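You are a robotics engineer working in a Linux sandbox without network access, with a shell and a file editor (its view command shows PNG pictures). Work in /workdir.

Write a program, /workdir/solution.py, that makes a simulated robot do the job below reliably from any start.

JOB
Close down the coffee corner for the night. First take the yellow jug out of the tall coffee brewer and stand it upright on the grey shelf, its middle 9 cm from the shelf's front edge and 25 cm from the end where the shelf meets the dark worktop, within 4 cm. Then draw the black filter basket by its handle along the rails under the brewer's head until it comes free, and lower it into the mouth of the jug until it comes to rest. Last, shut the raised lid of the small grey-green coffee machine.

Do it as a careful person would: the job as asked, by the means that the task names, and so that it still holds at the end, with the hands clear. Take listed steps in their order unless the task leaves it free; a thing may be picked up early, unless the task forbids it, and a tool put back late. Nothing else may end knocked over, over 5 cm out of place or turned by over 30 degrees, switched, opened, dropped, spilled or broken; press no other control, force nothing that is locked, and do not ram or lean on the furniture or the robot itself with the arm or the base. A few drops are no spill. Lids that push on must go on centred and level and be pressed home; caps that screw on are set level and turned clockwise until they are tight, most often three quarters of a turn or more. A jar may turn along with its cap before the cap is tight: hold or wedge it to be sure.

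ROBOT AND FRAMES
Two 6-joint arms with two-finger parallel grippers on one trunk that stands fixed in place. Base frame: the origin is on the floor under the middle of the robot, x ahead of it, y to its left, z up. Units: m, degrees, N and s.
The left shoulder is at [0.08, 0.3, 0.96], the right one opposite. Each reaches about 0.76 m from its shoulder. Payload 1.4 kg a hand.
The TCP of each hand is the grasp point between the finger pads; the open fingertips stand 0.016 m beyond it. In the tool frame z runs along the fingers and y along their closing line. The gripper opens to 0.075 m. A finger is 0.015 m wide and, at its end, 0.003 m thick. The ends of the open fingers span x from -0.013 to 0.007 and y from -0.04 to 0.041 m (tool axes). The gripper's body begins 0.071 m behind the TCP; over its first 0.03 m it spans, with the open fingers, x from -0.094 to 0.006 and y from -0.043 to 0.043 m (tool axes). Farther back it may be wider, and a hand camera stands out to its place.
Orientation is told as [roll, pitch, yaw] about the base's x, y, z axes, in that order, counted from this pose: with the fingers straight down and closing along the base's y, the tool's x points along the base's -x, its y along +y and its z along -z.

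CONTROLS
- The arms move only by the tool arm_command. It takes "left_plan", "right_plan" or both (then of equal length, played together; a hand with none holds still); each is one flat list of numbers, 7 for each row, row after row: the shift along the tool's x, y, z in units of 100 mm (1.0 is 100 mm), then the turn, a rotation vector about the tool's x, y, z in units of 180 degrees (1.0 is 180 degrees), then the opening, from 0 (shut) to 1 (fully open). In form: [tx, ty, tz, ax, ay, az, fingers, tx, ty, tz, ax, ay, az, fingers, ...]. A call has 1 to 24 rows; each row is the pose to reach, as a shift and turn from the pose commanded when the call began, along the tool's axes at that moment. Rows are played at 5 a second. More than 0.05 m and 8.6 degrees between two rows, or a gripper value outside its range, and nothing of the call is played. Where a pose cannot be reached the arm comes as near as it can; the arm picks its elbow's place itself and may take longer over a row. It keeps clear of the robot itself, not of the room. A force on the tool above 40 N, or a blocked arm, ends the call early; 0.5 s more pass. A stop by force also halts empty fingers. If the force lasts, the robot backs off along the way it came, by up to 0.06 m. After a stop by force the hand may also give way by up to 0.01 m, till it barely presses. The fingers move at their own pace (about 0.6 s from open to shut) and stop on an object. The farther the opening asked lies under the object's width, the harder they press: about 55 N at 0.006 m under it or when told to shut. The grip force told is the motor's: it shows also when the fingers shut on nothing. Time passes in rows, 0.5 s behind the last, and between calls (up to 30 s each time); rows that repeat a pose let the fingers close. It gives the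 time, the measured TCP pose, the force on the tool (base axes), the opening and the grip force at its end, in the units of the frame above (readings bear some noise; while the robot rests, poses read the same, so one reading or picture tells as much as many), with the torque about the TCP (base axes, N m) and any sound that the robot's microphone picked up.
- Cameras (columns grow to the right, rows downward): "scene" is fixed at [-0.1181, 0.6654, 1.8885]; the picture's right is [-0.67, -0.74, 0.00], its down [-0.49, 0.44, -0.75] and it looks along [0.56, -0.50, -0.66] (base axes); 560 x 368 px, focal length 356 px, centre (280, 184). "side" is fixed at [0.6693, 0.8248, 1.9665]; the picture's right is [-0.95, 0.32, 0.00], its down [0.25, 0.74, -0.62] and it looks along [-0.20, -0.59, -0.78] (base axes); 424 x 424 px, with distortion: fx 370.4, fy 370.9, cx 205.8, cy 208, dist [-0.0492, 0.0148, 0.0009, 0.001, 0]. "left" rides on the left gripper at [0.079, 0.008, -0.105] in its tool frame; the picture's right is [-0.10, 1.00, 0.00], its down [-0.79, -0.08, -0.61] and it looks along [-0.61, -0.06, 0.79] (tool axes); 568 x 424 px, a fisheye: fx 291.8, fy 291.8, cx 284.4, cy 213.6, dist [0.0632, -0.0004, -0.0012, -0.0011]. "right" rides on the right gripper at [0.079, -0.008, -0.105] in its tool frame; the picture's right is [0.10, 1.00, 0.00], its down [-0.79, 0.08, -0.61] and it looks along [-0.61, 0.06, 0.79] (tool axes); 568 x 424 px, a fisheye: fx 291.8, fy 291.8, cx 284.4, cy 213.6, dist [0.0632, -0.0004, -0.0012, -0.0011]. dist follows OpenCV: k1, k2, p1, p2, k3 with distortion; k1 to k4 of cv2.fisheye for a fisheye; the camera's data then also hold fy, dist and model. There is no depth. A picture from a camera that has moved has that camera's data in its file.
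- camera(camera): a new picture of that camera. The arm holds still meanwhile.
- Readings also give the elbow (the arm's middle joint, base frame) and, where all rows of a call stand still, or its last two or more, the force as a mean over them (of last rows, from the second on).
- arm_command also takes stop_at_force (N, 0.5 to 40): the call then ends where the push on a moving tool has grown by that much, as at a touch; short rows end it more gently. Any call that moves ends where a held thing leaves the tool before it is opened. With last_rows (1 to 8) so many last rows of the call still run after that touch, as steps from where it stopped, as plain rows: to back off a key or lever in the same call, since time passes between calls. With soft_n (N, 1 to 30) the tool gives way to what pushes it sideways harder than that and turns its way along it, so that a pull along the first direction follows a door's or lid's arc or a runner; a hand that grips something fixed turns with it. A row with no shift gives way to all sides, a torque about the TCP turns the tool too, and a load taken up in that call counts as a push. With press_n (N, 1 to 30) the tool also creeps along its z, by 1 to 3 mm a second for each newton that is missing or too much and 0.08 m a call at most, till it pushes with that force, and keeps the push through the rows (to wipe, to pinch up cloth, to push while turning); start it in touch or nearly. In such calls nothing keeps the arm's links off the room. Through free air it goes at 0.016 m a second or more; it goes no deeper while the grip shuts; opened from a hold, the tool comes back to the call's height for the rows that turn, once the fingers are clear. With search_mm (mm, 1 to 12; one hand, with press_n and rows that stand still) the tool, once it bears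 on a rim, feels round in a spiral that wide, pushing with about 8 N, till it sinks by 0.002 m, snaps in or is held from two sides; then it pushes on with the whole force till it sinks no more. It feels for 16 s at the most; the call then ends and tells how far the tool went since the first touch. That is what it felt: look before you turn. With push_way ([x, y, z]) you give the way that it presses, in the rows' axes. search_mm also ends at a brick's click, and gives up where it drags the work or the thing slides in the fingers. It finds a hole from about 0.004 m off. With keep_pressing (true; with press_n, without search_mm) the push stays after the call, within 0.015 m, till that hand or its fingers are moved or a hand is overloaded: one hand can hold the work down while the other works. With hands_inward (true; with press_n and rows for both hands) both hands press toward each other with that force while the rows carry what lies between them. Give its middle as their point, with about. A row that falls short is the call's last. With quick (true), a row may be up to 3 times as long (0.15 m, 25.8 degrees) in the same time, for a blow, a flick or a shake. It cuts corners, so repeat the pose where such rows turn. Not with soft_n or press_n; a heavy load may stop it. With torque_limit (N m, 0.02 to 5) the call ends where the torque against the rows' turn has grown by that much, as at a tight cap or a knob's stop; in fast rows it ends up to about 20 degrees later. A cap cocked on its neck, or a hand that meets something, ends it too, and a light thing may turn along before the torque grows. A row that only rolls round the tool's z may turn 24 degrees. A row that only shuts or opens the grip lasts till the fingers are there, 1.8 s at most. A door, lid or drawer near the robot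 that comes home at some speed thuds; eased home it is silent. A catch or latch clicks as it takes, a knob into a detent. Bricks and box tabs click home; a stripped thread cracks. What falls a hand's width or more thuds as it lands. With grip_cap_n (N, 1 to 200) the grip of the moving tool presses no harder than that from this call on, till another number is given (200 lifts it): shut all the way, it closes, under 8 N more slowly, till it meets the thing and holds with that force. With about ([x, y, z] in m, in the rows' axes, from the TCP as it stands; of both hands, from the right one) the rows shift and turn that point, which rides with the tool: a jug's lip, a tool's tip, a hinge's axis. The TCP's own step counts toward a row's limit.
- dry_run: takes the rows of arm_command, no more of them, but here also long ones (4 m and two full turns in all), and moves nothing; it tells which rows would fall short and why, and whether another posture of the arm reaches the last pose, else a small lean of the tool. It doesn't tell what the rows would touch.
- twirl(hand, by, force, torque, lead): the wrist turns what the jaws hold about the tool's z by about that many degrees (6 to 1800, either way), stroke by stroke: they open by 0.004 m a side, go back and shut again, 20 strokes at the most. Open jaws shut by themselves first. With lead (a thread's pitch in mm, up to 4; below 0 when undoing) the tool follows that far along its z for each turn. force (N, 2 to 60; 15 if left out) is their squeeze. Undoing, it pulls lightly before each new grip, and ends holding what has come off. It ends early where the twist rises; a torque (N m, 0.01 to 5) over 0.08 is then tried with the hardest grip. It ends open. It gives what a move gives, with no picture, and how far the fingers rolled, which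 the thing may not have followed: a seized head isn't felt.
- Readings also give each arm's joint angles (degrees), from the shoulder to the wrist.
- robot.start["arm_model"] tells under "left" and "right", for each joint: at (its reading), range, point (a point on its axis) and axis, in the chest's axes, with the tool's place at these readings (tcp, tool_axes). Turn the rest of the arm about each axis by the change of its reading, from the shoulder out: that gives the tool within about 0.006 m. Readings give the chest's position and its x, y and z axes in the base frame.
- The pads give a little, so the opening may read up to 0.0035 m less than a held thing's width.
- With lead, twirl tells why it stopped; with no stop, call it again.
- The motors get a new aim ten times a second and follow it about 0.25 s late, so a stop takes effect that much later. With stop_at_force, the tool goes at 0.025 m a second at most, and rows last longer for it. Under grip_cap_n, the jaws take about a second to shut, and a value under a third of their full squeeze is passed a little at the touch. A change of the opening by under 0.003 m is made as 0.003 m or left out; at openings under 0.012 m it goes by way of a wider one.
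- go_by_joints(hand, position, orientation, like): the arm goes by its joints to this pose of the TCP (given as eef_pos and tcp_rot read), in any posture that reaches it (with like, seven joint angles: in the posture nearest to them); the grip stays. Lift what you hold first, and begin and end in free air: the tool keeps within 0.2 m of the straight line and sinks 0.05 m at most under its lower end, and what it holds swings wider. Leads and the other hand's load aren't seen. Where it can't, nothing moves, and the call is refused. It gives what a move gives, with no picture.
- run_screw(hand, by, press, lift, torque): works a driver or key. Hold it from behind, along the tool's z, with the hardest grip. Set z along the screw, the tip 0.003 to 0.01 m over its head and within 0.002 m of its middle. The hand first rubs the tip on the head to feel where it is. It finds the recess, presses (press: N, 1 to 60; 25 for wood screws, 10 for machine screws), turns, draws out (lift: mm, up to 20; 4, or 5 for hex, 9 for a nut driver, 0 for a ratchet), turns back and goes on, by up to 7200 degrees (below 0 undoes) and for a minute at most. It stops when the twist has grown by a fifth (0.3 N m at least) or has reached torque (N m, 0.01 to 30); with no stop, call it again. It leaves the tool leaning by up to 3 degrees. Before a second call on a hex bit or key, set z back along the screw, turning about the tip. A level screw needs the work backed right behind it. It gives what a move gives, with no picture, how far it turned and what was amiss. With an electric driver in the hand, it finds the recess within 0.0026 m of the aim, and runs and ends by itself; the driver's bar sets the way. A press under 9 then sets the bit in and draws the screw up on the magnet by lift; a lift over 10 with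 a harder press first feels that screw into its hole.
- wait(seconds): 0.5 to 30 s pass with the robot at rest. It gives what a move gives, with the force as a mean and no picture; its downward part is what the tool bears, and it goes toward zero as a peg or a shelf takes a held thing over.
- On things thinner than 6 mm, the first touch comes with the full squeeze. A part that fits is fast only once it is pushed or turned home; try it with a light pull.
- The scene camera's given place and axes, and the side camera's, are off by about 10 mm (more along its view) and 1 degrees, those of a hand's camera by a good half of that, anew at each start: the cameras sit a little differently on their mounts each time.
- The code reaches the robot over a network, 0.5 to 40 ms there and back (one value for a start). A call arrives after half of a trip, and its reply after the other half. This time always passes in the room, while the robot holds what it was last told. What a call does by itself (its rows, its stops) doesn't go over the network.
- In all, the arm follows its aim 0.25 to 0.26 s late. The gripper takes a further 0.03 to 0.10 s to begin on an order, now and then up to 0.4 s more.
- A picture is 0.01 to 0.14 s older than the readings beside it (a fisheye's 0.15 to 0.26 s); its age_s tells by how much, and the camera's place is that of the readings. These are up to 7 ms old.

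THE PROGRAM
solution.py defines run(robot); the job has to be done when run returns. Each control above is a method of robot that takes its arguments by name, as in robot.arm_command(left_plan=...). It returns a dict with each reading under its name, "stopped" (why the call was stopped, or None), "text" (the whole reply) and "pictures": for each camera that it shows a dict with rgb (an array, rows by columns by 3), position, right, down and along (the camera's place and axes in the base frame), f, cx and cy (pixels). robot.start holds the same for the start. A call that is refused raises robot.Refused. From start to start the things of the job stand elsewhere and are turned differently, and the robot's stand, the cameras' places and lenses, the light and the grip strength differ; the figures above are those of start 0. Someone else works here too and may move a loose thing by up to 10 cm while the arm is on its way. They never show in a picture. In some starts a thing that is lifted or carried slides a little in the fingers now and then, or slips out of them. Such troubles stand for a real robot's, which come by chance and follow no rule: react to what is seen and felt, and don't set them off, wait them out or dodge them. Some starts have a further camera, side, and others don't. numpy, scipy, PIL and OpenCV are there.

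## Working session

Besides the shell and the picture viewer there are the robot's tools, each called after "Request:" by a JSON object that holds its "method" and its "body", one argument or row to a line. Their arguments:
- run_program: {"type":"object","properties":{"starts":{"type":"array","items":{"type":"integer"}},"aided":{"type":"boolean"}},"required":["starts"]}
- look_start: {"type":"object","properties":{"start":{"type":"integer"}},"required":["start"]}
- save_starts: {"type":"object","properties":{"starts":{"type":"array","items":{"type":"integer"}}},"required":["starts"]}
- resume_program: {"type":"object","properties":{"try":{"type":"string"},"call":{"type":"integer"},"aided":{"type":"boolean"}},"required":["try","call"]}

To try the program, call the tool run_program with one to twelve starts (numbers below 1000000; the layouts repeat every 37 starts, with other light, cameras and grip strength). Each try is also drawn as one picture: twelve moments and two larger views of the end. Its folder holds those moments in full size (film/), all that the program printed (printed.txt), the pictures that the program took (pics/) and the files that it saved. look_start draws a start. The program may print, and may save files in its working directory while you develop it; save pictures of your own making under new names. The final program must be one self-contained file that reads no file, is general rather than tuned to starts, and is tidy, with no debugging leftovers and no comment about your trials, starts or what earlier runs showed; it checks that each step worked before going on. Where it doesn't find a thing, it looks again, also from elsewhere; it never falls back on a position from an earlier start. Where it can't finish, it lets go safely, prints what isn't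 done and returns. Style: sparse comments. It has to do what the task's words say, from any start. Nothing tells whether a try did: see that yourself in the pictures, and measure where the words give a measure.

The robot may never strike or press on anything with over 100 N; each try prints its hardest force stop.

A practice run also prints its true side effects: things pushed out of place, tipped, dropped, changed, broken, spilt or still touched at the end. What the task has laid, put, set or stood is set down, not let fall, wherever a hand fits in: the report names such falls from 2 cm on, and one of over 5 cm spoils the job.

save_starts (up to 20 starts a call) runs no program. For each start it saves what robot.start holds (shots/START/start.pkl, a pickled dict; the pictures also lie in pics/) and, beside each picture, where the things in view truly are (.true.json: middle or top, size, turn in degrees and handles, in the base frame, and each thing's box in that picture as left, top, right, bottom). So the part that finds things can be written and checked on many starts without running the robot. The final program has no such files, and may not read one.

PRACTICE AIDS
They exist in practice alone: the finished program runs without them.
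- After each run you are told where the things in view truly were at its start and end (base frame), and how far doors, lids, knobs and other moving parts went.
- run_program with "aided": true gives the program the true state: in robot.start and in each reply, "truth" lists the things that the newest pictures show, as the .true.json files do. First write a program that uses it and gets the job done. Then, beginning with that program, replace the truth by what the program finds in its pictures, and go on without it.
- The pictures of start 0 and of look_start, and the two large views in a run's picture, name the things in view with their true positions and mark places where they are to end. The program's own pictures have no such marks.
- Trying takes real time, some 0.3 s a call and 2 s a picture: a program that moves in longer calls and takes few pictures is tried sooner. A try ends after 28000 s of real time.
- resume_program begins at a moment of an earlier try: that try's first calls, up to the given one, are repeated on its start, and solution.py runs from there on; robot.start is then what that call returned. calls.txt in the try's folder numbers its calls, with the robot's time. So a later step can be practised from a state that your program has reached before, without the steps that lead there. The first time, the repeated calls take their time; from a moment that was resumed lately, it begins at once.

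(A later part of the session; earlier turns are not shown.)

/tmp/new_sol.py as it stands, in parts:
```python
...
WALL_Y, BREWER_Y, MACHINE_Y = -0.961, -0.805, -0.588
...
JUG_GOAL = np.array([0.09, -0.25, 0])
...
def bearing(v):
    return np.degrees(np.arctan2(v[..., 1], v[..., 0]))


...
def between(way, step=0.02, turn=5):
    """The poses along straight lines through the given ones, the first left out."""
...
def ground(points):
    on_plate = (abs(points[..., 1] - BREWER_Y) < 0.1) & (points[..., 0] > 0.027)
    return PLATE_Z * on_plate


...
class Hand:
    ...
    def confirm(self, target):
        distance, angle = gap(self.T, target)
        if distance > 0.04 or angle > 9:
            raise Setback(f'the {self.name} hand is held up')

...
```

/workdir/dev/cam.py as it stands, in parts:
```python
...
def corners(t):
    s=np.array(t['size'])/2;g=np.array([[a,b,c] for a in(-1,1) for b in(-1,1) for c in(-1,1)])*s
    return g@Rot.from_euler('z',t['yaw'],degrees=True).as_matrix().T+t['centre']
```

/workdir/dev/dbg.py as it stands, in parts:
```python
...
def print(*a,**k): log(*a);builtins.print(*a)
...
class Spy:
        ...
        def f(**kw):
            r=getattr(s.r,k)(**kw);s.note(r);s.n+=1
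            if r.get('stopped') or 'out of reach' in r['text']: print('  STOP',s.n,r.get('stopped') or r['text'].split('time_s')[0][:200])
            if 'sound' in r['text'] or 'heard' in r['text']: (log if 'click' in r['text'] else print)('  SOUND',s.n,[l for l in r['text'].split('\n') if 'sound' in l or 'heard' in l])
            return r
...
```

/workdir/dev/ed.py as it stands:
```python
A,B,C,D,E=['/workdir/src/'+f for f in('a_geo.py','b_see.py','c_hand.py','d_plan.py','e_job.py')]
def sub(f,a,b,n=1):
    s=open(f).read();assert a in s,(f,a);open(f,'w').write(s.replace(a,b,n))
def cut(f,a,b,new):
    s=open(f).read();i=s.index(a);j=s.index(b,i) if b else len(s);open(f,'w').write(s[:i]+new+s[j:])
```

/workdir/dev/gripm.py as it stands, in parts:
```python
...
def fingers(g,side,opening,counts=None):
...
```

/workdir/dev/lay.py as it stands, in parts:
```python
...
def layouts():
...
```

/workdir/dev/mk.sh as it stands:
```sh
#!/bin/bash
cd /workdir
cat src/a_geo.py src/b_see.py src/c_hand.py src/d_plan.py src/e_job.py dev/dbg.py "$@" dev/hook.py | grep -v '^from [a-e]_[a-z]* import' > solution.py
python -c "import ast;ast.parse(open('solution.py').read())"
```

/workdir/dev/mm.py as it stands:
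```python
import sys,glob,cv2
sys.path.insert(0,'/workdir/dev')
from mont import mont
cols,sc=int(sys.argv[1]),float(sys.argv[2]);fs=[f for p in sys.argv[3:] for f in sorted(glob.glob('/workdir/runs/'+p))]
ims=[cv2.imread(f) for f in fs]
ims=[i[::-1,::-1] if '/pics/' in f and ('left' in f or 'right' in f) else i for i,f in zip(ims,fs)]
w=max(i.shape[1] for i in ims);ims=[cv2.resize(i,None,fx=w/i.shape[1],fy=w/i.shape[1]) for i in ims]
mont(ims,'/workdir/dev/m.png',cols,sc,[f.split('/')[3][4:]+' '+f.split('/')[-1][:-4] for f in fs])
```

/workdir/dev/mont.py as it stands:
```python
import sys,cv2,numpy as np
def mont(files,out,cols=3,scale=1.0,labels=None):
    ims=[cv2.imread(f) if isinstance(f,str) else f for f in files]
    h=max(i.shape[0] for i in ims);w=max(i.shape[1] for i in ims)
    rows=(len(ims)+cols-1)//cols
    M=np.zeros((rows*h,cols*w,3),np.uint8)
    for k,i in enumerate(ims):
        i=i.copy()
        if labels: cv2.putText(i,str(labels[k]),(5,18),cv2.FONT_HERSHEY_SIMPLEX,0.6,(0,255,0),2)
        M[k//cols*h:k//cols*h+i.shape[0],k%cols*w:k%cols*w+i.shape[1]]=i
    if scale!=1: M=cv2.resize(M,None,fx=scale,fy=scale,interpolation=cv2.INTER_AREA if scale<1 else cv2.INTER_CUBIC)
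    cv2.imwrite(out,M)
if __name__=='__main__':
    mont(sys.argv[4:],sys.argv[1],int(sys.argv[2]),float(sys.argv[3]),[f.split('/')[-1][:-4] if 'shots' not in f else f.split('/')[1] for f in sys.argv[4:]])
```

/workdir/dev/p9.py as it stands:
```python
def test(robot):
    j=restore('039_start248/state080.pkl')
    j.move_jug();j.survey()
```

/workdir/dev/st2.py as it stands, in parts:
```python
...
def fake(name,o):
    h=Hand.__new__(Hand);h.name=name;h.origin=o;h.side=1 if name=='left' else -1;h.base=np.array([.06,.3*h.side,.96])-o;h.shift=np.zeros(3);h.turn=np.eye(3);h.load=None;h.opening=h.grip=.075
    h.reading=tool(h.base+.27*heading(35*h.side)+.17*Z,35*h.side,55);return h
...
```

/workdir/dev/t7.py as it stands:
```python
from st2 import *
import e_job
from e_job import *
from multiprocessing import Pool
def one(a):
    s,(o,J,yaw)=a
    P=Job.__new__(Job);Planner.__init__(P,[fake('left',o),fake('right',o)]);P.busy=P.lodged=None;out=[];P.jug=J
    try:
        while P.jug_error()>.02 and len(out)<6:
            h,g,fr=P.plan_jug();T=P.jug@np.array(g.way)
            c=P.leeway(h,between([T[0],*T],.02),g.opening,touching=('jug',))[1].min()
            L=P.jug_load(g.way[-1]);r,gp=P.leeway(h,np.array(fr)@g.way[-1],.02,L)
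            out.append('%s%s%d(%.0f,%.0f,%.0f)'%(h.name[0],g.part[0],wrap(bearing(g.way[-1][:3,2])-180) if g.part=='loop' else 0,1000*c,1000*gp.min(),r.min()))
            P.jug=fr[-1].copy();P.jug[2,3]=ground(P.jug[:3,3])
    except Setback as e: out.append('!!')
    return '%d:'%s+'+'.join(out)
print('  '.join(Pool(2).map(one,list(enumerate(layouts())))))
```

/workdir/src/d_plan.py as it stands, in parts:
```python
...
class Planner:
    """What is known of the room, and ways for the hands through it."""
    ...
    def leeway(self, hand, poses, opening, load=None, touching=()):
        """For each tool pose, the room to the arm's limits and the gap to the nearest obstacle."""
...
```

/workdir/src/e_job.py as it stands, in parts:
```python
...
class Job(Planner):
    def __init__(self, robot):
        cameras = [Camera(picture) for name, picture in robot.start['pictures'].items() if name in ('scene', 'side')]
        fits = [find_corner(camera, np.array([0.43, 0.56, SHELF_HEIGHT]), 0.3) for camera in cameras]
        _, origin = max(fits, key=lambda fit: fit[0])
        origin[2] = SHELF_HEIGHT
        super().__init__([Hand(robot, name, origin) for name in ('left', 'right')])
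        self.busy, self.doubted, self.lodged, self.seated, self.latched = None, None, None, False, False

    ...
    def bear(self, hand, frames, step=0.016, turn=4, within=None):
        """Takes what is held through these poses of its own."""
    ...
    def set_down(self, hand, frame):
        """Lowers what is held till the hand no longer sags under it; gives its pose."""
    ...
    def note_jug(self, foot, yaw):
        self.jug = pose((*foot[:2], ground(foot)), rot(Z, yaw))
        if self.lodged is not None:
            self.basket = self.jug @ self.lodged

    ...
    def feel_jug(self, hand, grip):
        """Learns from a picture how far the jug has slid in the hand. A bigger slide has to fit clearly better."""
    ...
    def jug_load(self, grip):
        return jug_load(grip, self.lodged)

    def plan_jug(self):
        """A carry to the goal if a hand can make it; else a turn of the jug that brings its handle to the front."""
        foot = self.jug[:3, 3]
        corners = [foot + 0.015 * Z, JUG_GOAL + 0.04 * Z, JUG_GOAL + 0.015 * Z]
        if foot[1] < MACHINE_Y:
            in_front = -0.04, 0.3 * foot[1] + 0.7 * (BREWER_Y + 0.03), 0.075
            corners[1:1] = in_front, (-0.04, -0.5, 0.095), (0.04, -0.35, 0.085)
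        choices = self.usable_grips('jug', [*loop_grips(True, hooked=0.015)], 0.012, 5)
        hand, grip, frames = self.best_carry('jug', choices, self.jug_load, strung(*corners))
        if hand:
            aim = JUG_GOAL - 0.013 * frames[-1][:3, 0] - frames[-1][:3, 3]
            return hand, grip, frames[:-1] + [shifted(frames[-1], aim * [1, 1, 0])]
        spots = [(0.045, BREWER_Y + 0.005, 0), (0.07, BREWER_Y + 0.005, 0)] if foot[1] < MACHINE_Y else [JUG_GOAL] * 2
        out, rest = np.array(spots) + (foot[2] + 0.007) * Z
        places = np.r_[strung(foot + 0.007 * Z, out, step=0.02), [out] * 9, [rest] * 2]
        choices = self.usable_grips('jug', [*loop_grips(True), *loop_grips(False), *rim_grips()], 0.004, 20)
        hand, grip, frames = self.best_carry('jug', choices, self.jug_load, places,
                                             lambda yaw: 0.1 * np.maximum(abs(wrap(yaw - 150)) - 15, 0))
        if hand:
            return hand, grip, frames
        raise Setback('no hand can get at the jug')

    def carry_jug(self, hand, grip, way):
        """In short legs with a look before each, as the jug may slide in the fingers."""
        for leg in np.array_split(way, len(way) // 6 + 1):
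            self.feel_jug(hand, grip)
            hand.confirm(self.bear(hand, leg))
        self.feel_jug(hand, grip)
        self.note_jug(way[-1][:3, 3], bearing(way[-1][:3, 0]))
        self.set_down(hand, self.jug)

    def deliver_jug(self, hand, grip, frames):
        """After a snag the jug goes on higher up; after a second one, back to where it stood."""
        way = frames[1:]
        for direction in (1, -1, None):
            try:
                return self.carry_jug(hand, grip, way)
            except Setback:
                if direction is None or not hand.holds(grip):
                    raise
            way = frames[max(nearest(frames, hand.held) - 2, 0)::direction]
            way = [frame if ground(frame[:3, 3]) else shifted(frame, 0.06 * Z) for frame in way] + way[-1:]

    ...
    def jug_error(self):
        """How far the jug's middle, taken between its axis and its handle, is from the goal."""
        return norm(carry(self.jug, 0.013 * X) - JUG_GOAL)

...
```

Request:
{"method": "resume_program", "body": {
  "try": "039_start248",
  "call": 80
}}

```text
start 248: the program ran to its end; ended at 181 s after 20 calls; force stops 0; side effects: yellow jug tipped; yellow jug was dropped, not set down; picture: runs/040_start248/film.png
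truly, at the start (base frame, m): yellow coffee jug middle [0.54, -0.173, 1.023], turned 5.0 degrees; coffee shelf top [0.55, 0.25, 0.9], turned -90.0 degrees; mesh filter basket middle [0.524, -0.185, 1.273], turned -90.0 degrees; coffee pad machine lid middle [0.637, 0.032, 1.251], turned to 60.0 degrees (shut 0.0, open 95.0); filter coffee brewer cord middle [0.525, -0.303, 0.922]; filter coffee brewer plug middle [0.51, -0.325, 1.0], turned -180.0 degrees; steel airpot middle [0.684, 0.216, 1.052], turned -152.0 degrees; coffee pad machine brew button middle [0.516, 0.032, 1.1], slid to -0.0 (shut 0.0, open 0.004); coffee pad machine middle [0.647, 0.032, 1.035], turned -90.0 degrees; kitchen roll middle [0.765, 0.35, 1.027], turned -90.0 degrees
truly, at the end (base frame, m): yellow coffee jug middle [0.338, 0.339, 0.051], turned -42.0 degrees; coffee shelf top [0.55, 0.25, 0.9], turned -90.0 degrees; mesh filter basket middle [0.524, -0.185, 1.273], turned -90.0 degrees; coffee pad machine lid middle [0.637, 0.032, 1.251], turned to 60.0 degrees (shut 0.0, open 95.0); coffee pad machine brew button middle [0.516, 0.032, 1.1], slid to -0.0 (shut 0.0, open 0.004); filter coffee brewer plug middle [0.51, -0.325, 1.0], turned -180.0 degrees; filter coffee brewer brew button middle [0.464, -0.247, 1.392], slid to -0.0 (shut 0.0, open 0.004); filter coffee brewer cord middle [0.525, -0.303, 0.922]; coffee pad machine middle [0.647, 0.032, 1.035], turned -90.0 degrees
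truly, parts that move: coffee pad machine lid turns from 0 (shut) to 95 (open) degrees: 60 at the start, 60 to 60 on the way, 60 at the end; coffee pad machine brew button slides from 0 (shut) to 4 (open) mm: -0 at the start, -0 to -0 on the way, -0 at the end; steel airpot lid turns from 0 (shut) to 105 (open) degrees: -0 at the start, -0 to -0 on the way, -0 at the end; filter coffee brewer brew button slides from 0 (shut) to 4 (open) mm: -0 at the start, -0 to -0 on the way, -0 at the end; filter coffee brewer tank lid turns from 0 (shut) to 100 (open) degrees: -0 at the start, -0 to -0 on the way, -0 at the end; steel airpot pump button slides from 0 (shut) to 32 (open) mm: -0 at the start, -0 to -0 on the way, -0 at the end
PLAN left loop az,dip [ 5. 20.] roll 0.0 G [ 0.105 -0.004  0.123] -> yaw 125
  STOP 97 stopped in row 4 (left hand): the held thing left the tool; the commanded pose is now the measured one
  SOUND 97 ['heard: thud']
^^^^^^^^^^^
  File "solution.py", line 1164, in bear
    hand.move(*way, step=step, turn=turn)
    ~~~~~~~~~^^^^^^^^^^^^^^^^^^^^^^^^^^^^
  File "solution.py", line 1643, in g
    try: r=f(s,*a,**k)
           ~^^^^^^^^^^
  File "solution.py", line 867, in move
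    self.command(self.commands(np.array(way), self.load), **pace)
    ~~~~~~~~~~~~^^^^^^^^^^^^^^^^^^^^^^^^^^^^^^^^^^^^^^^^^^^^^^^^^
  File "solution.py", line 1643, in g
    try: r=f(s,*a,**k)
           ~^^^^^^^^^^
  File "solution.py", line 864, in command
    self.play(np.concatenate([aims] + [aims[-1:]] * rest))
    ~~~~~~~~~^^^^^^^^^^^^^^^^^^^^^^^^^^^^^^^^^^^^^^^^^^^^^
  File "solution.py", line 852, in play
    raise Setback(f'the {self.name} arm came to a halt ({trouble})')
<run_path>.Setback: the left arm came to a halt (stopped in row 4 (left hand): the held thing left the tool; the commanded pose is now the measured one)
```

```bash
cd /workdir; cut -c1-200 runs/040_start248/log.txt | head -40; ls runs/040_start248/*.jpg; python dev/mm.py 3 0.5 '040_start248/v*_jug.jpg'
```

```text
-- move_jug t 146.4
PLAN left loop az,dip [ 5. 20.] roll 0.0 G [ 0.105 -0.004  0.123] -> yaw 125
-- park t 146.4
81 err [ 0.1 -0.5 -0.9] 0.4 right p [-0.16  -1.07   0.249] az,dip [-35.4  50. ] lag [ 0.1 -0.5 -0.9] F [-0.3, 1.1, -2.8] open 0.075 0.1
82 err [ 1.4  5.8 -0.2] 0.6 left p [-0.074 -0.721  0.178] az,dip [ 4.8 20.6] lag [ 1.4  5.8 -0.2] F [-1.3, 6.2, -3.7] open 0.038 0.1
83 align left 0.69 shift [-4.6  0.8 -6.5] turn [ 4.7 -0.5 -0.4]
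83   fit jug 0.73 [ 0.069 -0.798  0.028] yaw 135.1 tilt 0.1 toward 19 | was [ 0.07  -0.798  0.028] | 
-- grasp t 155.2
84 err [ 3.2  2.3 -8. ] 1.2 left p [-0.074 -0.725  0.17 ] az,dip [ 5.9 20.4] lag [ 3.2  2.3 -8. ] F [2.1, -6.4, 1.3] open 0.038 0.1
85 trim left p [-0.078 -0.728  0.175] az,dip [ 5.  20.2] lag [  2.2   1.2 -11.1] F [0.8, 0.0, -1.6] open 0.038 0.1
86 trim left p [-0.078 -0.729  0.179] az,dip [ 4.8 20.1] lag [  2.   -0.4 -10. ] F [0.3, -0.4, -1.6] open 0.038 0.0
87 err [-3.   2.1  3.8] 0.6 left p [-0.005 -0.718  0.155] az,dip [ 5.3 19.8] lag [-3.   2.1  3.8] F [-1.5, 1.7, -0.4] open 0.038 0.0
88 trim left p [-0.003 -0.719  0.149] az,dip [ 5.3 20.1] lag [-3.1  3.4  2. ] F [-3.0, 4.0, -0.9] open 0.038 0.1
89 trim left p [-0.001 -0.722  0.151] az,dip [ 4.9 20.1] lag [-1.9  2.2  2. ] F [-3.1, 5.4, -3.1] open 0.038 0.0
90 grip 0.000 left p [-0.001 -0.721  0.151] az,dip [ 4.8 20.1] lag [-1.7  2.5  2. ] F [-1.6, 5.5, -0.9] open 0.0152 55.0
91   fit jug 0.76 [ 0.072 -0.797  0.03 ] yaw 135.4 tilt 0.8 toward 58 | was [ 0.07  -0.799  0.028] | 
91   fit jug 0.77 [ 0.072 -0.797  0.03 ] yaw 135.4 tilt 0.8 toward 52 | was [ 0.07  -0.799  0.028] | 
91   fit jug 0.78 [ 0.072 -0.797  0.03 ] yaw 135.4 tilt 0.8 toward 57 | was [ 0.07  -0.799  0.028] | 
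92 err [-1.9  6.4 -4.7] 2.1 left p [-0.006 -0.716  0.168] az,dip [ 5.5 20.8] lag [ -4.    4.1 -28.3] F [-1.4, 4.5, -6.1] open 0.0152 55.1
93 trim left p [-0.005 -0.722  0.175] az,dip [ 4.8 19.9] lag [ -4.9   5.4 -25.8] F [-2.0, 5.7, -5.6] open 0.0152 55.0
94   fit jug 0.8 [ 0.067 -0.796  0.053] yaw 135.2 tilt 0.6 toward -28 | was [ 0.065 -0.798  0.051] | 
94   fit jug 0.81 [ 0.067 -0.796  0.053] yaw 135.1 tilt 0.8 toward -29 | was [ 0.065 -0.798  0.051] | 
94   fit jug 0.81 [ 0.067 -0.796  0.053] yaw 135.2 tilt 0.8 toward -29 | was [ 0.065 -0.798  0.051] | 
95 err [-3.   3.1 -8.3] 2.9 left p [-0.103 -0.636  0.192] az,dip [-4.1 20.9] lag [ -5.1   2.2 -27.4] F [0.6, -4.5, -1.2] open 0.0154 54.3
96   fit jug 0.49 [-0.044 -0.708  0.037] yaw 128.9 tilt 8.7 toward -30 | was [-0.047 -0.718  0.063] | 
96   fit jug 0.76 [-0.052 -0.704  0.034] yaw 132.9 tilt 9.2 toward -25 | was [-0.047 -0.718  0.063] | 
96   fit jug 0.83 [-0.053 -0.702  0.033] yaw 133.6 tilt 9.4 toward -24 | was [-0.047 -0.718  0.063] | 
  STOP 97 stopped in row 4 (left hand): the held thing left the tool; the commanded pose is now the measured one
  SOUND 97 ['heard: thud']
98 renewed None left p [-0.098 -0.601  0.256] az,dip [-13.9   8.2] lag [ 0.4 -0.6 -9.1] F [0.8, -2.7, -0.3] open 0.0 42.2
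-- let_go t 177.3
99 grip 0.038 left p [-0.098 -0.6    0.256] az,dip [-13.9   8.2] lag [ 0.2 -0.3 -8.7] F [-0.4, -0.2, -1.5] open 0.038 0.1
100 err [ 1.5 -2.6  0.2] 0.3 left p [-0.174 -0.584  0.268] az,dip [-14.2   8.1] lag [ 1.5 -2.6  0.2] F [1.3, -0.9, -0.1] open 0.038 0.1
  !! move_jug the left arm came to a halt (stopped in row 4 (left hand): the held thing left the tool; the commanded pose is now the measured one)
  !! move_jug the left arm came to a halt (stopped in row 4 (left hand): the held thing left the tool; the commanded pose is now the measured one)
^^^^^^^^^^^
  File "solution.py", line 1164, in bear
    hand.move(*way, step=step, turn=turn)
    ~~~~~~~~~^^^^^^^^^^^^^^^^^^^^^^^^^^^^
  File "solution.py", line 1643, in g
runs/040_start248/v083_al_left.jpg
runs/040_start248/v083_jug.jpg
runs/040_start248/v091_jug.jpg
runs/040_start248/v094_jug.jpg
runs/040_start248/v096_jug.jpg
```

View /workdir/dev/m.png

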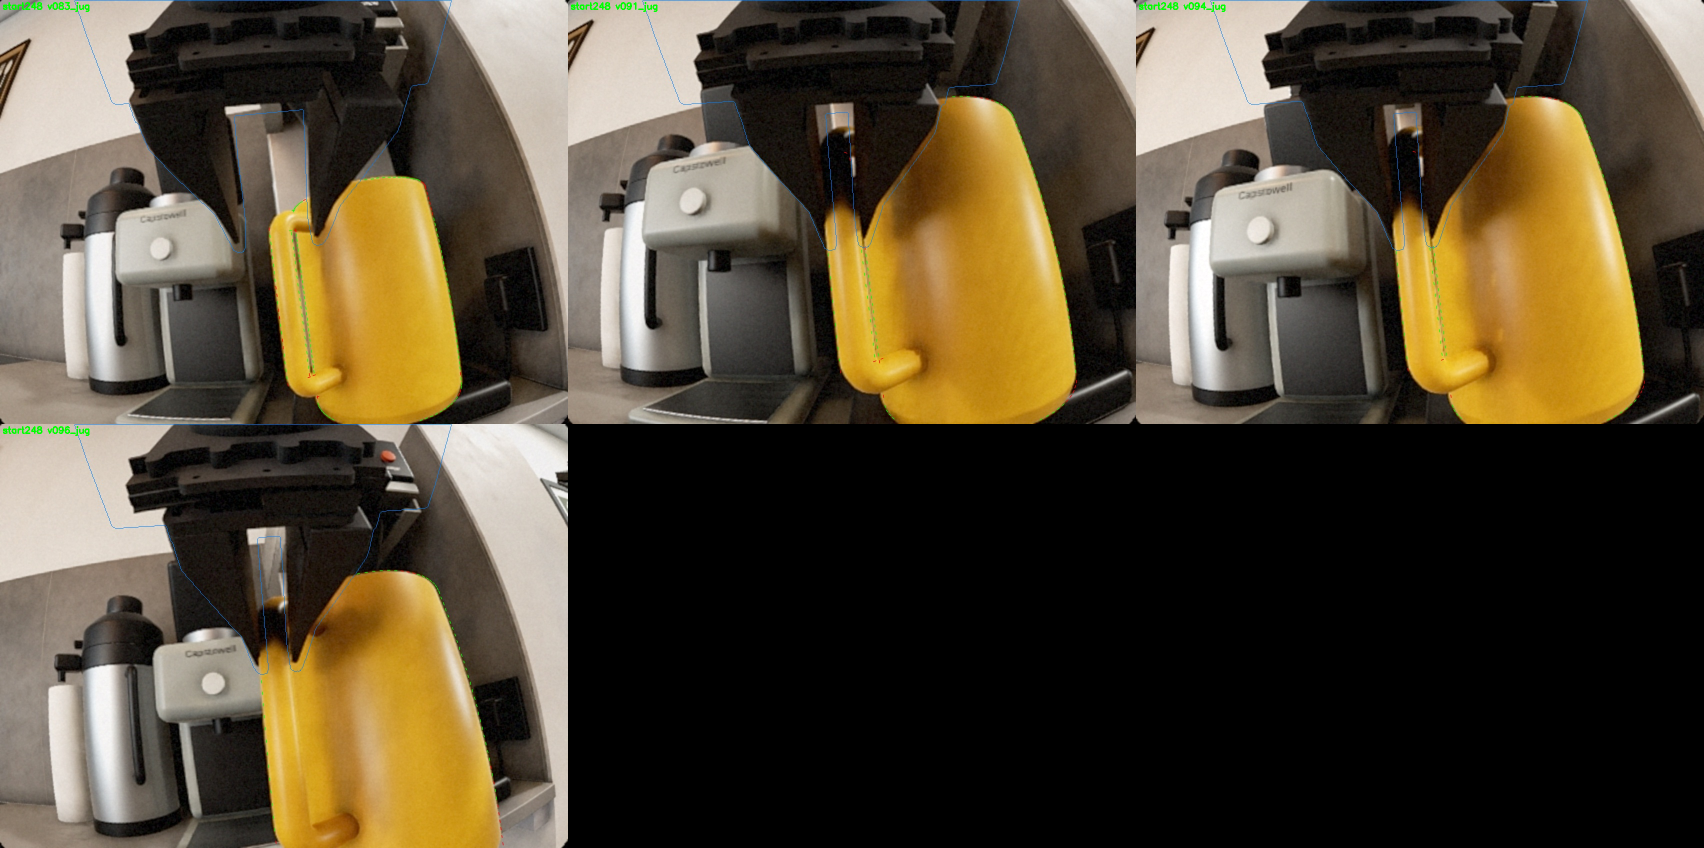

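```bash
cd /workdir/dev; cp -r ../src src_039; python - <<'E'
from ed import *
sub(E,"""        corners = [foot + 0.015 * Z, JUG_GOAL + 0.04 * Z, JUG_GOAL + 0.015 * Z]
        if foot[1] < MACHINE_Y:
            in_front = -0.04, 0.3 * foot[1] + 0.7 * (BREWER_Y + 0.03), 0.075
            corners[1:1] = in_front, (-0.04, -0.5, 0.095), (0.04, -0.35, 0.085)
""","""        corners = [foot + 0.015 * Z, JUG_GOAL + 0.02 * Z, JUG_GOAL + 0.015 * Z]
        if foot[1] < MACHINE_Y:
            in_front = -0.015, 0.3 * foot[1] + 0.7 * (BREWER_Y + 0.03), 0.043
            corners[1:1] = in_front, (-0.025, -0.69, 0.035), (-0.025, -0.5, 0.025), (0.045, -0.37, 0.025)
""")
cut(E,"    def carry_jug","        self.feel_jug(hand, grip)\n        self.note_jug(way[-1]",'''    def carry_jug(self, hand, grip, way):
        """In legs with a look before each, as the jug may slide in the fingers. It never halts above the floor."""
        leg = []
        for frame in way:
            leg.append(frame)
            if len(leg) >= 5 and frame[0, 3] > 0.035 or frame is way[-1]:
                self.feel_jug(hand, grip)
                hand.confirm(self.bear(hand, leg, *((0.04, 8) if len(leg) > 8 else (0.016, 4))))
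                leg = []
''')
E
python t7.py; ./mk.sh dev/p9.py
```

```text
0:ll90(17,23,24)  1:rr0(21,12,26)+rl80(26,16,20)  2:rr0(13,12,38)+ll90(18,25,29)  3:rl-100(17,21,23)  4:rr0(16,13,30)+rl106(20,24,32)+rl60(55,25,16)  5:rr0(17,10,39)+ll60(16,23,22)  6:rr0(15,11,36)+ll90(19,24,28)  7:rr0(12,11,36)+ll90(19,24,28)  8:rl-98(24,20,22)+ll-80(25,25,24)  9:ll80(18,23,23)  10:rl-80(17,22,16)  11:rl-60(29,23,24)  12:rl-60(55,24,27)  13:rl-90(16,17,21)+ll-80(49,25,25)  14:rl-90(12,21,3)  15:rl-110(17,19,22)+rl-60(21,25,14)  16:ll-70(21,25,25)  17:rr0(15,13,32)+rl80(22,20,17)  18:rr0(9,10,63)+ll100(15,20,25)  19:ll-60(41,23,26)  20:ll-100(17,24,22)  21:rl-70(24,25,25)  22:rr0(19,12,27)+ll70(21,23,22)  23:ll-60(55,25,26)  24:ll100(17,21,26)  25:rr0(24,11,36)+ll100(15,20,29)  26:rr0(22,14,32)+ll80(21,23,25)  27:rr0(33,11,32)+rr0(23,10,29)+rl60(55,24,17)  28:rr0(26,12,28)+rl106(12,24,32)+rl60(55,23,16)  29:rr0(21,15,30)+rl100(14,20,25)  30:rl-60(24,23,24)  31:rl-60(21,24,23)  32:rl-70(52,23,23)  33:ll-60(41,24,25)  34:rr0(17,11,34)+rr0(22,12,32)+ll60(30,23,24)  35:rl-70(21,23,22)  36:ll-60(30,25,25)
```

Request:
{"method": "resume_program", "body": {
  "try": "039_start248",
  "call": 80
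}}

```text
start 248: the program ran to its end; ended at 194 s after 28 calls; force stops 0; side effects: none; picture: runs/041_start248/film.png
truly, at the start (base frame, m): yellow coffee jug middle [0.54, -0.173, 1.023], turned 5.0 degrees; coffee shelf top [0.55, 0.25, 0.9], turned -90.0 degrees; mesh filter basket middle [0.524, -0.185, 1.273], turned -90.0 degrees; coffee pad machine lid middle [0.637, 0.032, 1.251], turned to 60.0 degrees (shut 0.0, open 95.0); filter coffee brewer cord middle [0.525, -0.303, 0.922]; filter coffee brewer plug middle [0.51, -0.325, 1.0], turned -180.0 degrees; steel airpot middle [0.684, 0.216, 1.052], turned -152.0 degrees; coffee pad machine brew button middle [0.516, 0.032, 1.1], slid to -0.0 (shut 0.0, open 0.004); coffee pad machine middle [0.647, 0.032, 1.035], turned -90.0 degrees; kitchen roll middle [0.765, 0.35, 1.027], turned -90.0 degrees
truly, at the end (base frame, m): yellow coffee jug middle [0.523, 0.369, 0.995], turned -165.0 degrees; coffee shelf top [0.55, 0.25, 0.9], turned -90.0 degrees; mesh filter basket middle [0.524, -0.185, 1.273], turned -90.0 degrees; coffee pad machine lid middle [0.637, 0.032, 1.251], turned to 60.0 degrees (shut 0.0, open 95.0); filter coffee brewer plug middle [0.51, -0.325, 1.0], turned -180.0 degrees; filter coffee brewer brew button middle [0.464, -0.247, 1.392], slid to -0.0 (shut 0.0, open 0.004); filter coffee brewer cord middle [0.525, -0.303, 0.922]; steel airpot middle [0.684, 0.216, 1.052], turned -152.0 degrees; coffee pad machine brew button middle [0.516, 0.032, 1.1], slid to -0.0 (shut 0.0, open 0.004); steel airpot lid middle [0.715, 0.213, 1.23], turned to -0.0 degrees (shut 0.0, open 105.0); kitchen roll middle [0.765, 0.35, 1.027], turned -90.0 degrees
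truly, parts that move: coffee pad machine lid turns from 0 (shut) to 95 (open) degrees: 60 at the start, 60 to 60 on the way, 60 at the end; coffee pad machine brew button slides from 0 (shut) to 4 (open) mm: -0 at the start, -0 to -0 on the way, -0 at the end; filter coffee brewer brew button slides from 0 (shut) to 4 (open) mm: -0 at the start, -0 to -0 on the way, -0 at the end; filter coffee brewer tank lid turns from 0 (shut) to 100 (open) degrees: -0 at the start, -0 to -0 on the way, -0 at the end; steel airpot lid turns from 0 (shut) to 105 (open) degrees: -0 at the start, -0 to -0 on the way, -0 at the end; steel airpot pump button slides from 0 (shut) to 32 (open) mm: -0 at the start, -0 to -0 on the way, -0 at the end
PLAN right loop az,dip [15.  0.] roll 0.0 G [ 0.106 -0.005  0.125] -> yaw -165
SURVEY [ 0.11  -0.245] -166
```

```bash
cd /workdir; cut -c1-200 runs/041_start248/log.txt | sed -n 8,50p; ls runs/041_start248/*.jpg; python dev/mm.py 3 0.5 '041_start248/v09*_jug.jpg' '041_start248/v10[0-2]_jug.jpg'
```

```text
84 trim right p [-0.08  -0.742  0.153] az,dip [16.  -0.2] lag [1.4 1.7 2.6] F [1.8, 1.7, 0.8] open 0.038 0.0
85 err [-2.5 -0.3 -3.3] 0.8 right p [-0.005 -0.72   0.15 ] az,dip [15.8  0.6] lag [-2.5 -0.3 -3.3] F [-2.9, -1.3, -0.4] open 0.038 0.0
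86 trim right p [-0.002 -0.72   0.153] az,dip [15.7  0. ] lag [-2.  -0.1 -3.5] F [-2.2, -1.7, -1.0] open 0.038 0.1
87 grip 0.000 right p [-0.002 -0.72   0.153] az,dip [15.6 -0.2] lag [-1.5 -0.1 -2.9] F [-3.5, -1.1, 0.3] open 0.0151 55.5
88   fit jug 0.82 [ 0.069 -0.796  0.031] yaw 135.9 tilt 0.1 toward 37 | was [ 0.071 -0.798  0.029] | 
88   fit jug 0.82 [ 0.069 -0.796  0.031] yaw 135.9 tilt 0.1 toward 32 | was [ 0.071 -0.798  0.029] | 
88   fit jug 0.82 [ 0.069 -0.796  0.031] yaw 135.9 tilt 0.1 toward 33 | was [ 0.071 -0.798  0.029] | 
89 err [ 0.3  1.3 -9. ] 1.5 right p [-0.002 -0.72   0.157] az,dip [15.5  1. ] lag [ -0.3   1.5 -27.9] F [2.1, 2.2, -6.5] open 0.0151 54.7
90 trim right p [-0.002 -0.722  0.158] az,dip [15.5  1.1] lag [ -0.4   0.2 -35.6] F [1.1, 1.7, -5.9] open 0.0151 55.1
91 trim right p [-0.001 -0.721  0.162] az,dip [15.3  0.8] lag [  0.2  -0.  -39.2] F [0.2, -0.3, -5.0] open 0.0151 55.4
92   fit jug 0.84 [ 0.068 -0.8    0.039] yaw 135.6 tilt 1.4 toward 45 | was [ 0.069 -0.801  0.037] | 
92   fit jug 0.84 [ 0.068 -0.8    0.039] yaw 135.6 tilt 1.4 toward 45 | was [ 0.069 -0.801  0.037] | 
92   fit jug 0.83 [ 0.068 -0.8    0.039] yaw 135.6 tilt 1.4 toward 45 | was [ 0.069 -0.801  0.037] | 
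93 err [-0.6 -3.  12.3] 0.9 right p [-0.055 -0.341  0.16 ] az,dip [44.7 -1.1] lag [ -0.4  -1.7 -16.7] F [-3.4, -7.6, -2.6] open 0.0154 54.8
94   fit jug 0.85 [ 0.031 -0.378  0.016] yaw 170.9 tilt 10.2 toward 46 | was [ 0.048 -0.373  0.037] | 
94   fit jug 0.9 [ 0.03  -0.379  0.016] yaw 171.0 tilt 10.6 toward 46 | was [ 0.048 -0.373  0.037] | 
94   fit jug 0.9 [ 0.03  -0.379  0.016] yaw 171.0 tilt 10.7 toward 46 | was [ 0.048 -0.373  0.037] | 
95 err [-1.9 -1.5 -0.1] 2.0 right p [-0.014 -0.276  0.155] az,dip [67.9 -9.6] lag [  0.2   2.8 -38.5] F [-5.2, -9.0, -3.2] open 0.0154 54.9
96   fit jug 0.74 [ 0.085 -0.261  0.016] yaw -166.5 tilt 4.1 toward 65 | was [ 0.1   -0.248  0.04 ] | 
96   fit jug 0.81 [ 0.084 -0.263  0.016] yaw -166.3 tilt 4.7 toward 65 | was [ 0.1   -0.248  0.04 ] | 
96   fit jug 0.82 [ 0.084 -0.263  0.016] yaw -166.1 tilt 4.9 toward 63 | was [ 0.1   -0.248  0.04 ] | 
97 err [-2.6 -0.6  1.3] 2.2 right p [-0.002 -0.273  0.151] az,dip [ 69.1 -12.1] lag [ -0.1   4.  -37.5] F [-6.0, -9.9, -2.4] open 0.0154 54.5
98   fit jug 0.6 [ 0.102 -0.247  0.014] yaw -165.4 tilt 0.7 toward 151 | was [ 0.113 -0.238  0.039] | 
98   fit jug 0.82 [ 0.098 -0.252  0.014] yaw -165.0 tilt 2.3 toward 66 | was [ 0.113 -0.238  0.039] | 
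98   fit jug 0.83 [ 0.097 -0.253  0.014] yaw -164.8 tilt 2.5 toward 62 | was [ 0.113 -0.238  0.039] | 
-- set_down t 174.1
99 err [-1.7  0.2 13.9] 0.6 right p [-0.002 -0.272  0.148] az,dip [ 69.1 -13.8] lag [  0.4   4.2 -24.7] F [-3.6, -6.6, -0.1] open 0.0154 54.9
100 err [-2.  -0.2 11.7] 0.4 right p [-0.002 -0.272  0.146] az,dip [ 69.2 -14.8] lag [-2.  -0.2 11.7] F [-1.7, -1.2, 1.8] open 0.0154 55.1
-- let_go t 178.9
101 grip 0.038 right p [-0.002 -0.272  0.146] az,dip [ 69.2 -14.8] lag [-2.1 -0.1 11.6] F [-1.5, -2.9, 2.2] open 0.0384 0.1
102 err [ 1.2  3.5 -9.9] 1.1 right p [-0.028 -0.341  0.115] az,dip [ 69.  -13.7] lag [ 1.2  3.5 -9.9] F [2.3, 5.5, -2.1] open 0.0384 0.0
-- park t 182.7
104 err [ 1.4 -0.3 -1. ] 0.3 right p [-0.159 -1.07   0.249] az,dip [-35.2  49.7] lag [ 1.4 -0.3 -1. ] F [-2.8, 0.6, -4.3] open 0.0384 0.0
105 err [-3.7 -1.4 -1.1] 0.8 left p [-0.102 -0.32   0.267] az,dip [19.9 42.7] lag [-3.7 -1.4 -1.1] F [-1.7, 2.7, -3.5] open 0.075 0.1
106 align left 0.67 shift [-9.9 -0.  -4.6] turn [ 2.2  1.7 -1.1]
106   fit jug 0.82 [ 0.109 -0.245 -0.001] yaw -0.0 tilt 0.0 toward 48 | was [ 0.106 -0.246  0.   ] | 
106   fit jug 0.81 [ 0.109 -0.245 -0.001] yaw -165.3 tilt 0.0 toward 45 | was [ 0.103 -0.247  0.   ] | 
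106   fit jug 0.83 [ 0.109 -0.245 -0.001] yaw 18.0 tilt 0.0 toward 59 | was [ 0.109 -0.245 -0.001] | 
107 err [ 0.7 -1.5 -0.4] 0.5 left p [-0.097 -0.183  0.24 ] az,dip [-19.5  35.2] lag [ 0.7 -1.5 -0.4] F [-0.9, -2.0, -2.3] open 0.075 0.1
108 align left 0.64 shift [-7.1 -1.1 -6.9] turn [ 0.4  0.6 -0.8]
108   fit jug 0.51 [ 0.062 -0.239  0.001] yaw -0.0 tilt 0.1 toward -122 | was [ 0.07 -0.24  0.  ] | 
108   fit jug 0.6 [ 0.11  -0.245 -0.001] yaw 18.0 tilt 0.0 toward -56 | was [ 0.109 -0.245  0.   ] | 
108   fit jug 0.82 [ 0.109 -0.245 -0.001] yaw -169.9 tilt 0.0 toward 32 | was [ 0.11  -0.245 -0.001] | 
runs/041_start248/v082_al_right.jpg
runs/041_start248/v082_jug.jpg
runs/041_start248/v088_jug.jpg
runs/041_start248/v092_jug.jpg
runs/041_start248/v094_jug.jpg
runs/041_start248/v096_jug.jpg
runs/041_start248/v098_jug.jpg
runs/041_start248/v106_al_left.jpg
runs/041_start248/v106_jug.jpg
runs/041_start248/v108_al_left.jpg
runs/041_start248/v108_jug.jpg
```

View /workdir/dev/m.png

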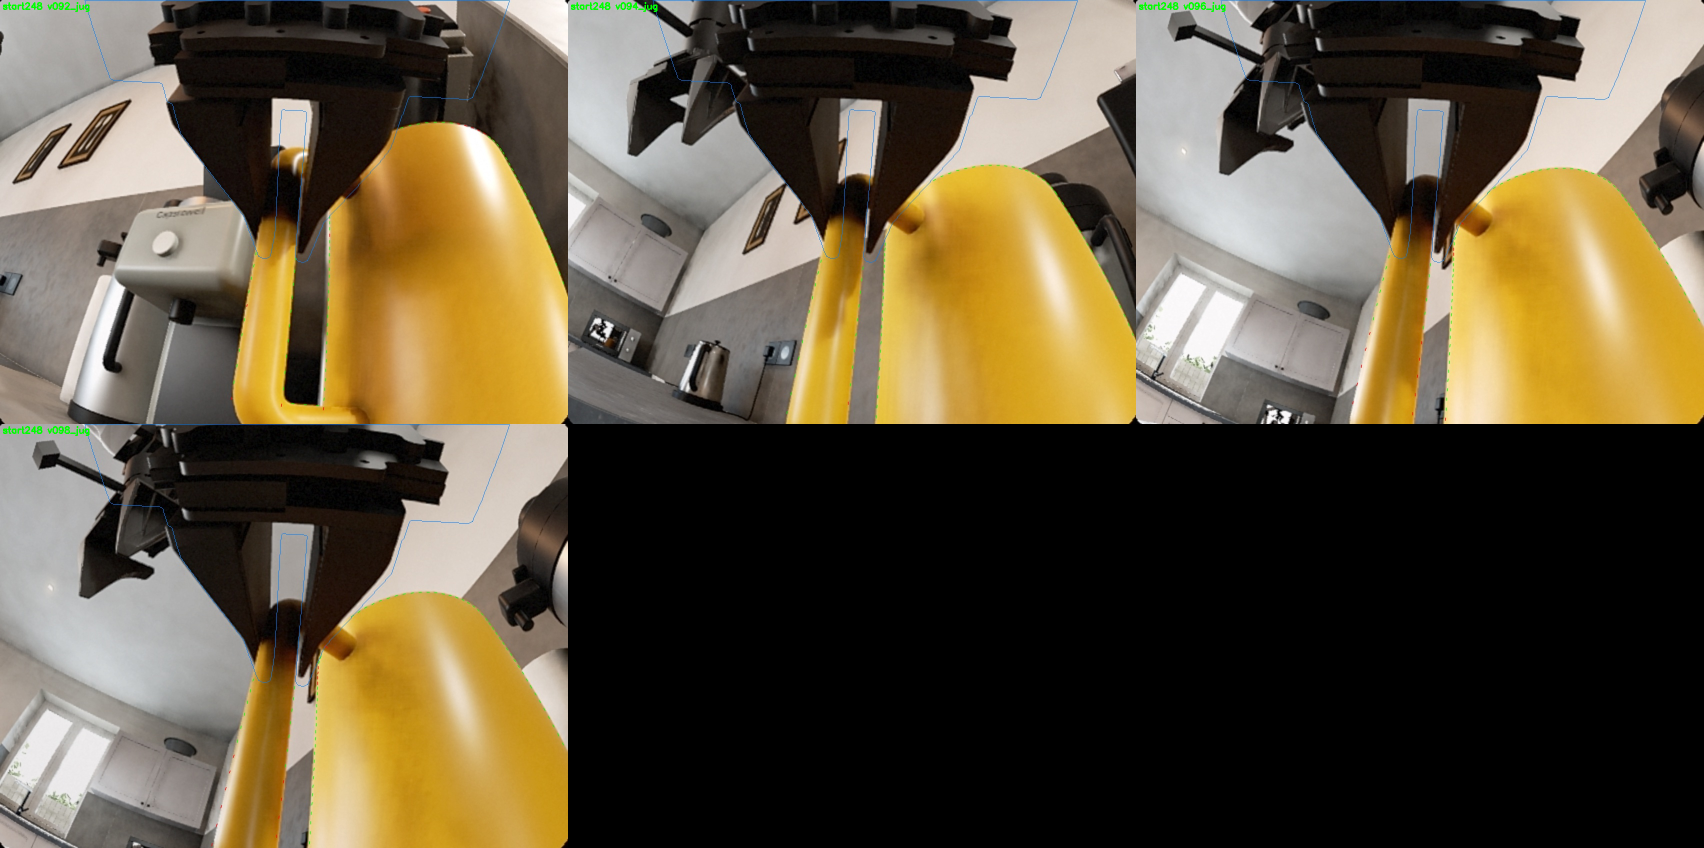

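```bash
cd /workdir/dev; python - <<'E'
from ed import *
cut(E,"    def carry_jug","    def deliver_jug",'''    def carry_jug(self, hand, grip, way):
        """In legs with a look before each, as the jug may slide in the fingers; without a halt where it overhangs."""
        end = way[-1]
        while way:
            overhanging = [k for k, frame in enumerate(way) if frame[0, 3] < 0.04]
            if 0 in overhanging:
                count, pace = overhanging[-1] + 3, dict(step=0.04, turn=8)
            else:
                count, pace = min(overhanging + [6]), {}
            self.feel_jug(hand, grip)
            hand.confirm(self.bear(hand, way[:count], **pace))
            way = way[count:]
        self.feel_jug(hand, grip)
        self.note_jug(end[:3, 3], bearing(end[:3, 0]))
        self.set_down(hand, self.jug)

''')
E
cat > t18.py <<'E'
from st2 import *
from e_job import *
np.set_printoptions(linewidth=200,precision=0,suppress=True)
for s in map(int,sys.argv[1:]):
    o,J,yaw=layouts()[s]
    P=Job.__new__(Job);Planner.__init__(P,[fake('left',o),fake('right',o)]);P.busy=P.lodged=None;P.jug=J
    while P.jug_error()>.02:
        h,g,fr=P.plan_jug();L=P.jug_load(g.way[-1]);poses=np.array(fr)@g.way[-1];r,gp=P.leeway(h,poses,.02,L)
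        if len(fr)>18: print(s,h.name,o,'\n yaw',np.array([bearing(f[:3,0])%360 for f in fr]),'\n az ',bearing(poses[:,:3,2]),'\n room',r,'\n gap',1000*gp,'\n rows',len(between(poses,.04,8)))
        P.jug=fr[-1].copy();P.jug[2,3]=ground(P.jug[:3,3])
E
python t18.py 14 15 4 1 0
```

```text
14 right [0. 1. 1.] 
 yaw [262. 259. 259. 262. 266. 269. 269. 269. 269. 269. 269. 269. 269. 269. 269. 269. 269. 269. 269. 269. 269. 269. 269. 272. 279. 286. 289.] 
 az  [ -8. -11. -11.  -8.  -4.  -1.  -1.  -1.  -1.  -1.  -1.  -1.  -1.  -1.  -1.  -1.  -1.  -1.  -1.  -1.  -1.  -1.  -1.   2.   9.  16.  19.] 
 room [41. 35. 30. 27. 24. 24. 23. 23. 23. 25. 27. 29. 32. 36. 36. 33. 32. 32. 31. 31. 31. 30. 29. 33. 28.  8.  3.] 
 gap [21. 24. 38. 50. 55. 55. 53. 41. 36. 31. 31. 30. 29. 29. 28. 28. 23. 27. 41. 30. 32. 52. 54. 45. 38. 37. 32.] 
 rows 26
15 right [0. 1. 1.] 
 yaw [243. 243. 243. 243. 243. 243. 243. 243. 243. 243. 243. 243. 243. 243. 243. 243. 243. 243. 243. 243. 243. 246. 253. 260. 263.] 
 az  [ 3.  3.  3.  3.  3.  3.  3.  3.  3.  3.  3.  3.  3.  3.  3.  3.  3.  3.  3.  3.  3.  6. 13. 20. 23.] 
 room [36. 32. 29. 28. 28. 28. 28. 29. 31. 34. 37. 38. 35. 32. 32. 32. 32. 31. 31. 31. 30. 35. 35. 20. 14.] 
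 gap [51. 55. 55. 55. 53. 42. 36. 31. 30. 30. 29. 28. 28. 30. 25. 28. 39. 55. 55. 55. 55. 55. 55. 55. 55.] 
 rows 24
4 right [0. 1. 1.] 
 yaw [127. 127. 127. 127. 127. 127. 127. 127. 127. 127. 130. 137. 147. 157. 163. 167. 167. 167. 167. 167. 170. 177. 187. 193. 197.] 
 az  [ 7.  7.  7.  7.  7.  7.  7.  7.  7.  7. 10. 17. 27. 37. 43. 47. 47. 47. 47. 47. 50. 57. 67. 73. 77.] 
 room [40. 38. 35. 37. 40. 37. 34. 32. 30. 28. 30. 35. 46. 56. 58. 63. 65. 68. 71. 72. 62. 52. 42. 24. 16.] 
 gap [55. 55. 55. 55. 53. 42. 37. 31. 30. 30. 30. 28. 28. 29. 25. 28. 40. 55. 55. 55. 55. 55. 55. 55. 55.] 
 rows 27
1 right [0. 1. 1.] 
 yaw [ 92.  92.  92.  92.  95.  98. 102. 102. 102. 105. 108. 112. 112. 115. 118. 122. 122. 125. 128. 135. 142. 152. 162. 168. 172.] 
 az  [-8. -8. -8. -8. -5. -2.  2.  2.  2.  5.  8. 12. 12. 15. 18. 22. 22. 25. 28. 35. 42. 52. 62. 68. 72.] 
 room [39. 37. 32. 29. 30. 30. 31. 29. 27. 28. 30. 32. 31. 33. 37. 41. 41. 45. 45. 42. 37. 39. 35. 21. 20.] 
 gap [35. 54. 55. 55. 53. 43. 35. 31. 30. 30. 29. 29. 28. 28. 23. 28. 39. 55. 55. 55. 55. 55. 50. 34. 16.] 
 rows 26
0 left [0. 1. 1.] 
 yaw [88. 85. 81. 78. 78. 78. 78. 78. 78. 78. 78. 78. 78. 78. 78. 78. 78. 78. 78. 78. 78. 78. 78. 78. 78. 78. 78. 78.] 
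 az  [ -2.  -5.  -9. -12. -12. -12. -12. -12. -12. -12. -12. -12. -12. -12. -12. -12. -12. -12. -12. -12. -12. -12. -12. -12. -12. -12. -12. -12.] 
 room [45. 48. 51. 50. 49. 48. 46. 46. 41. 37. 34. 31. 28. 26. 25. 24. 24. 27. 30. 34. 38. 43. 43. 43. 42. 40. 38. 39.] 
 gap [25. 30. 32. 36. 38. 54. 51. 53. 44. 35. 31. 30. 29. 29. 28. 28. 29. 23. 27. 39. 55. 50. 45. 42. 39. 38. 37. 32.] 
 rows 27
```

```bash
cd /workdir/dev; python - <<'E'
from ed import *
sub(E,"""        corners = [foot + 0.015 * Z, JUG_GOAL + 0.02 * Z, JUG_GOAL + 0.015 * Z]
""","""        beyond = JUG_GOAL + (0.01, 0.02, 0.015)  # planned too far, to leave some reach in reserve
        corners = [foot + 0.015 * Z, JUG_GOAL + 0.02 * Z, beyond]
""")
E
python t7.py;  python t18.py 14 15 4 1 | grep -v gap; ./mk.sh
```

```text
0:ll90(17,23,24)  1:rr0(21,12,26)+ll70(22,23,27)  2:rr0(13,12,38)+ll90(18,25,29)  3:rl-100(17,21,23)  4:rr0(16,13,30)+rl106(20,24,32)+rl60(55,25,25)  5:rr0(17,10,39)+ll60(16,23,22)  6:rr0(15,11,36)+ll90(19,24,28)  7:rr0(12,11,36)+ll90(19,24,28)  8:rl-98(24,20,22)+ll-80(25,25,24)  9:ll80(18,23,23)  10:rl-80(17,19,27)+ll-80(55,24,25)  11:rl-60(29,23,24)  12:rl-60(55,24,27)  13:rl-90(16,17,21)+ll-80(49,25,25)  14:rl-90(18,17,20)+ll-80(50,25,25)  15:rl-110(17,19,22)+rl-60(24,23,26)  16:ll-60(30,25,25)  17:rr0(15,13,32)+ll90(24,24,21)  18:rr0(9,10,63)+ll100(15,20,25)  19:ll-60(41,23,26)  20:ll-100(17,24,22)  21:rl-70(24,25,25)  22:rr0(19,12,27)+ll70(21,23,22)  23:ll-70(50,23,23)  24:ll100(17,21,26)  25:rr0(24,11,36)+ll100(15,20,29)  26:rr0(22,14,32)+ll80(21,23,25)  27:rr0(33,11,32)+rr0(23,10,29)+rl60(55,24,27)  28:rr0(26,12,28)+rl106(12,24,32)+rl60(55,23,24)  29:rr0(21,15,30)+rl100(14,20,29)  30:rl-60(24,23,24)  31:rl-60(21,24,23)  32:rl-70(52,23,23)  33:ll-70(32,24,24)  34:rr0(17,11,34)+rr0(22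,12,32)+ll60(30,23,24)  35:rl-70(21,23,22)  36:ll-70(22,23,23)
14 left [0. 1. 1.] 
 yaw [222. 222. 222. 222. 222. 222. 222. 222. 222. 222. 222. 222. 222. 222. 222. 222. 222. 222. 222. 222. 222. 222. 222. 222. 222.] 
 az  [-38. -38. -38. -38. -38. -38. -38. -38. -38. -38. -38. -38. -38. -38. -38. -38. -38. -38. -38. -38. -38. -38. -38. -38. -38.] 
 room [40. 55. 54. 54. 55. 52. 50. 47. 46. 44. 43. 39. 34. 29. 27. 26. 25. 25. 25. 26. 26. 27. 29. 31. 33.] 
 rows 24
15 right [0. 1. 1.] 
 yaw [246. 253. 263. 270. 273. 273. 273. 273. 273. 273. 273. 273. 273. 273. 273. 273. 273. 273. 273. 273. 273. 273. 273. 273. 273.] 
 az  [ 6. 13. 23. 30. 33. 33. 33. 33. 33. 33. 33. 33. 33. 33. 33. 33. 33. 33. 33. 33. 33. 33. 33. 33. 33.] 
 room [27. 26. 27. 29. 29. 28. 26. 26. 26. 27. 29. 30. 33. 36. 42. 42. 43. 45. 47. 49. 52. 55. 59. 46. 38.] 
 rows 25
4 right [0. 1. 1.] 
 yaw [127. 127. 127. 127. 127. 127. 127. 127. 127. 130. 133. 140. 147. 157. 163. 167. 167. 167. 167. 167. 167. 167. 170. 177. 183.] 
 az  [ 7.  7.  7.  7.  7.  7.  7.  7.  7. 10. 13. 20. 27. 37. 43. 47. 47. 47. 47. 47. 47. 47. 50. 57. 63.] 
 room [31. 28. 25. 27. 30. 33. 32. 30. 28. 30. 32. 38. 44. 43. 43. 44. 45. 48. 51. 54. 57. 54. 38. 28. 33.] 
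 rows 25
1 left [0. 1. 1.] 
 yaw [ 82.  75.  72.  72.  72.  72.  72.  72.  72.  72.  72.  72.  72.  72.  72.  75.  78.  85.  88.  95.  98. 102. 105. 108. 112.] 
 az  [-28. -35. -38. -38. -38. -38. -38. -38. -38. -38. -38. -38. -38. -38. -38. -35. -32. -25. -22. -15. -12.  -8.  -5.  -2.   2.] 
 room [46. 45. 43. 41. 39. 37. 36. 35. 34. 34. 32. 29. 28. 27. 29. 30. 31. 30. 31. 30. 31. 32. 31. 31. 29.] 
 rows 24
```

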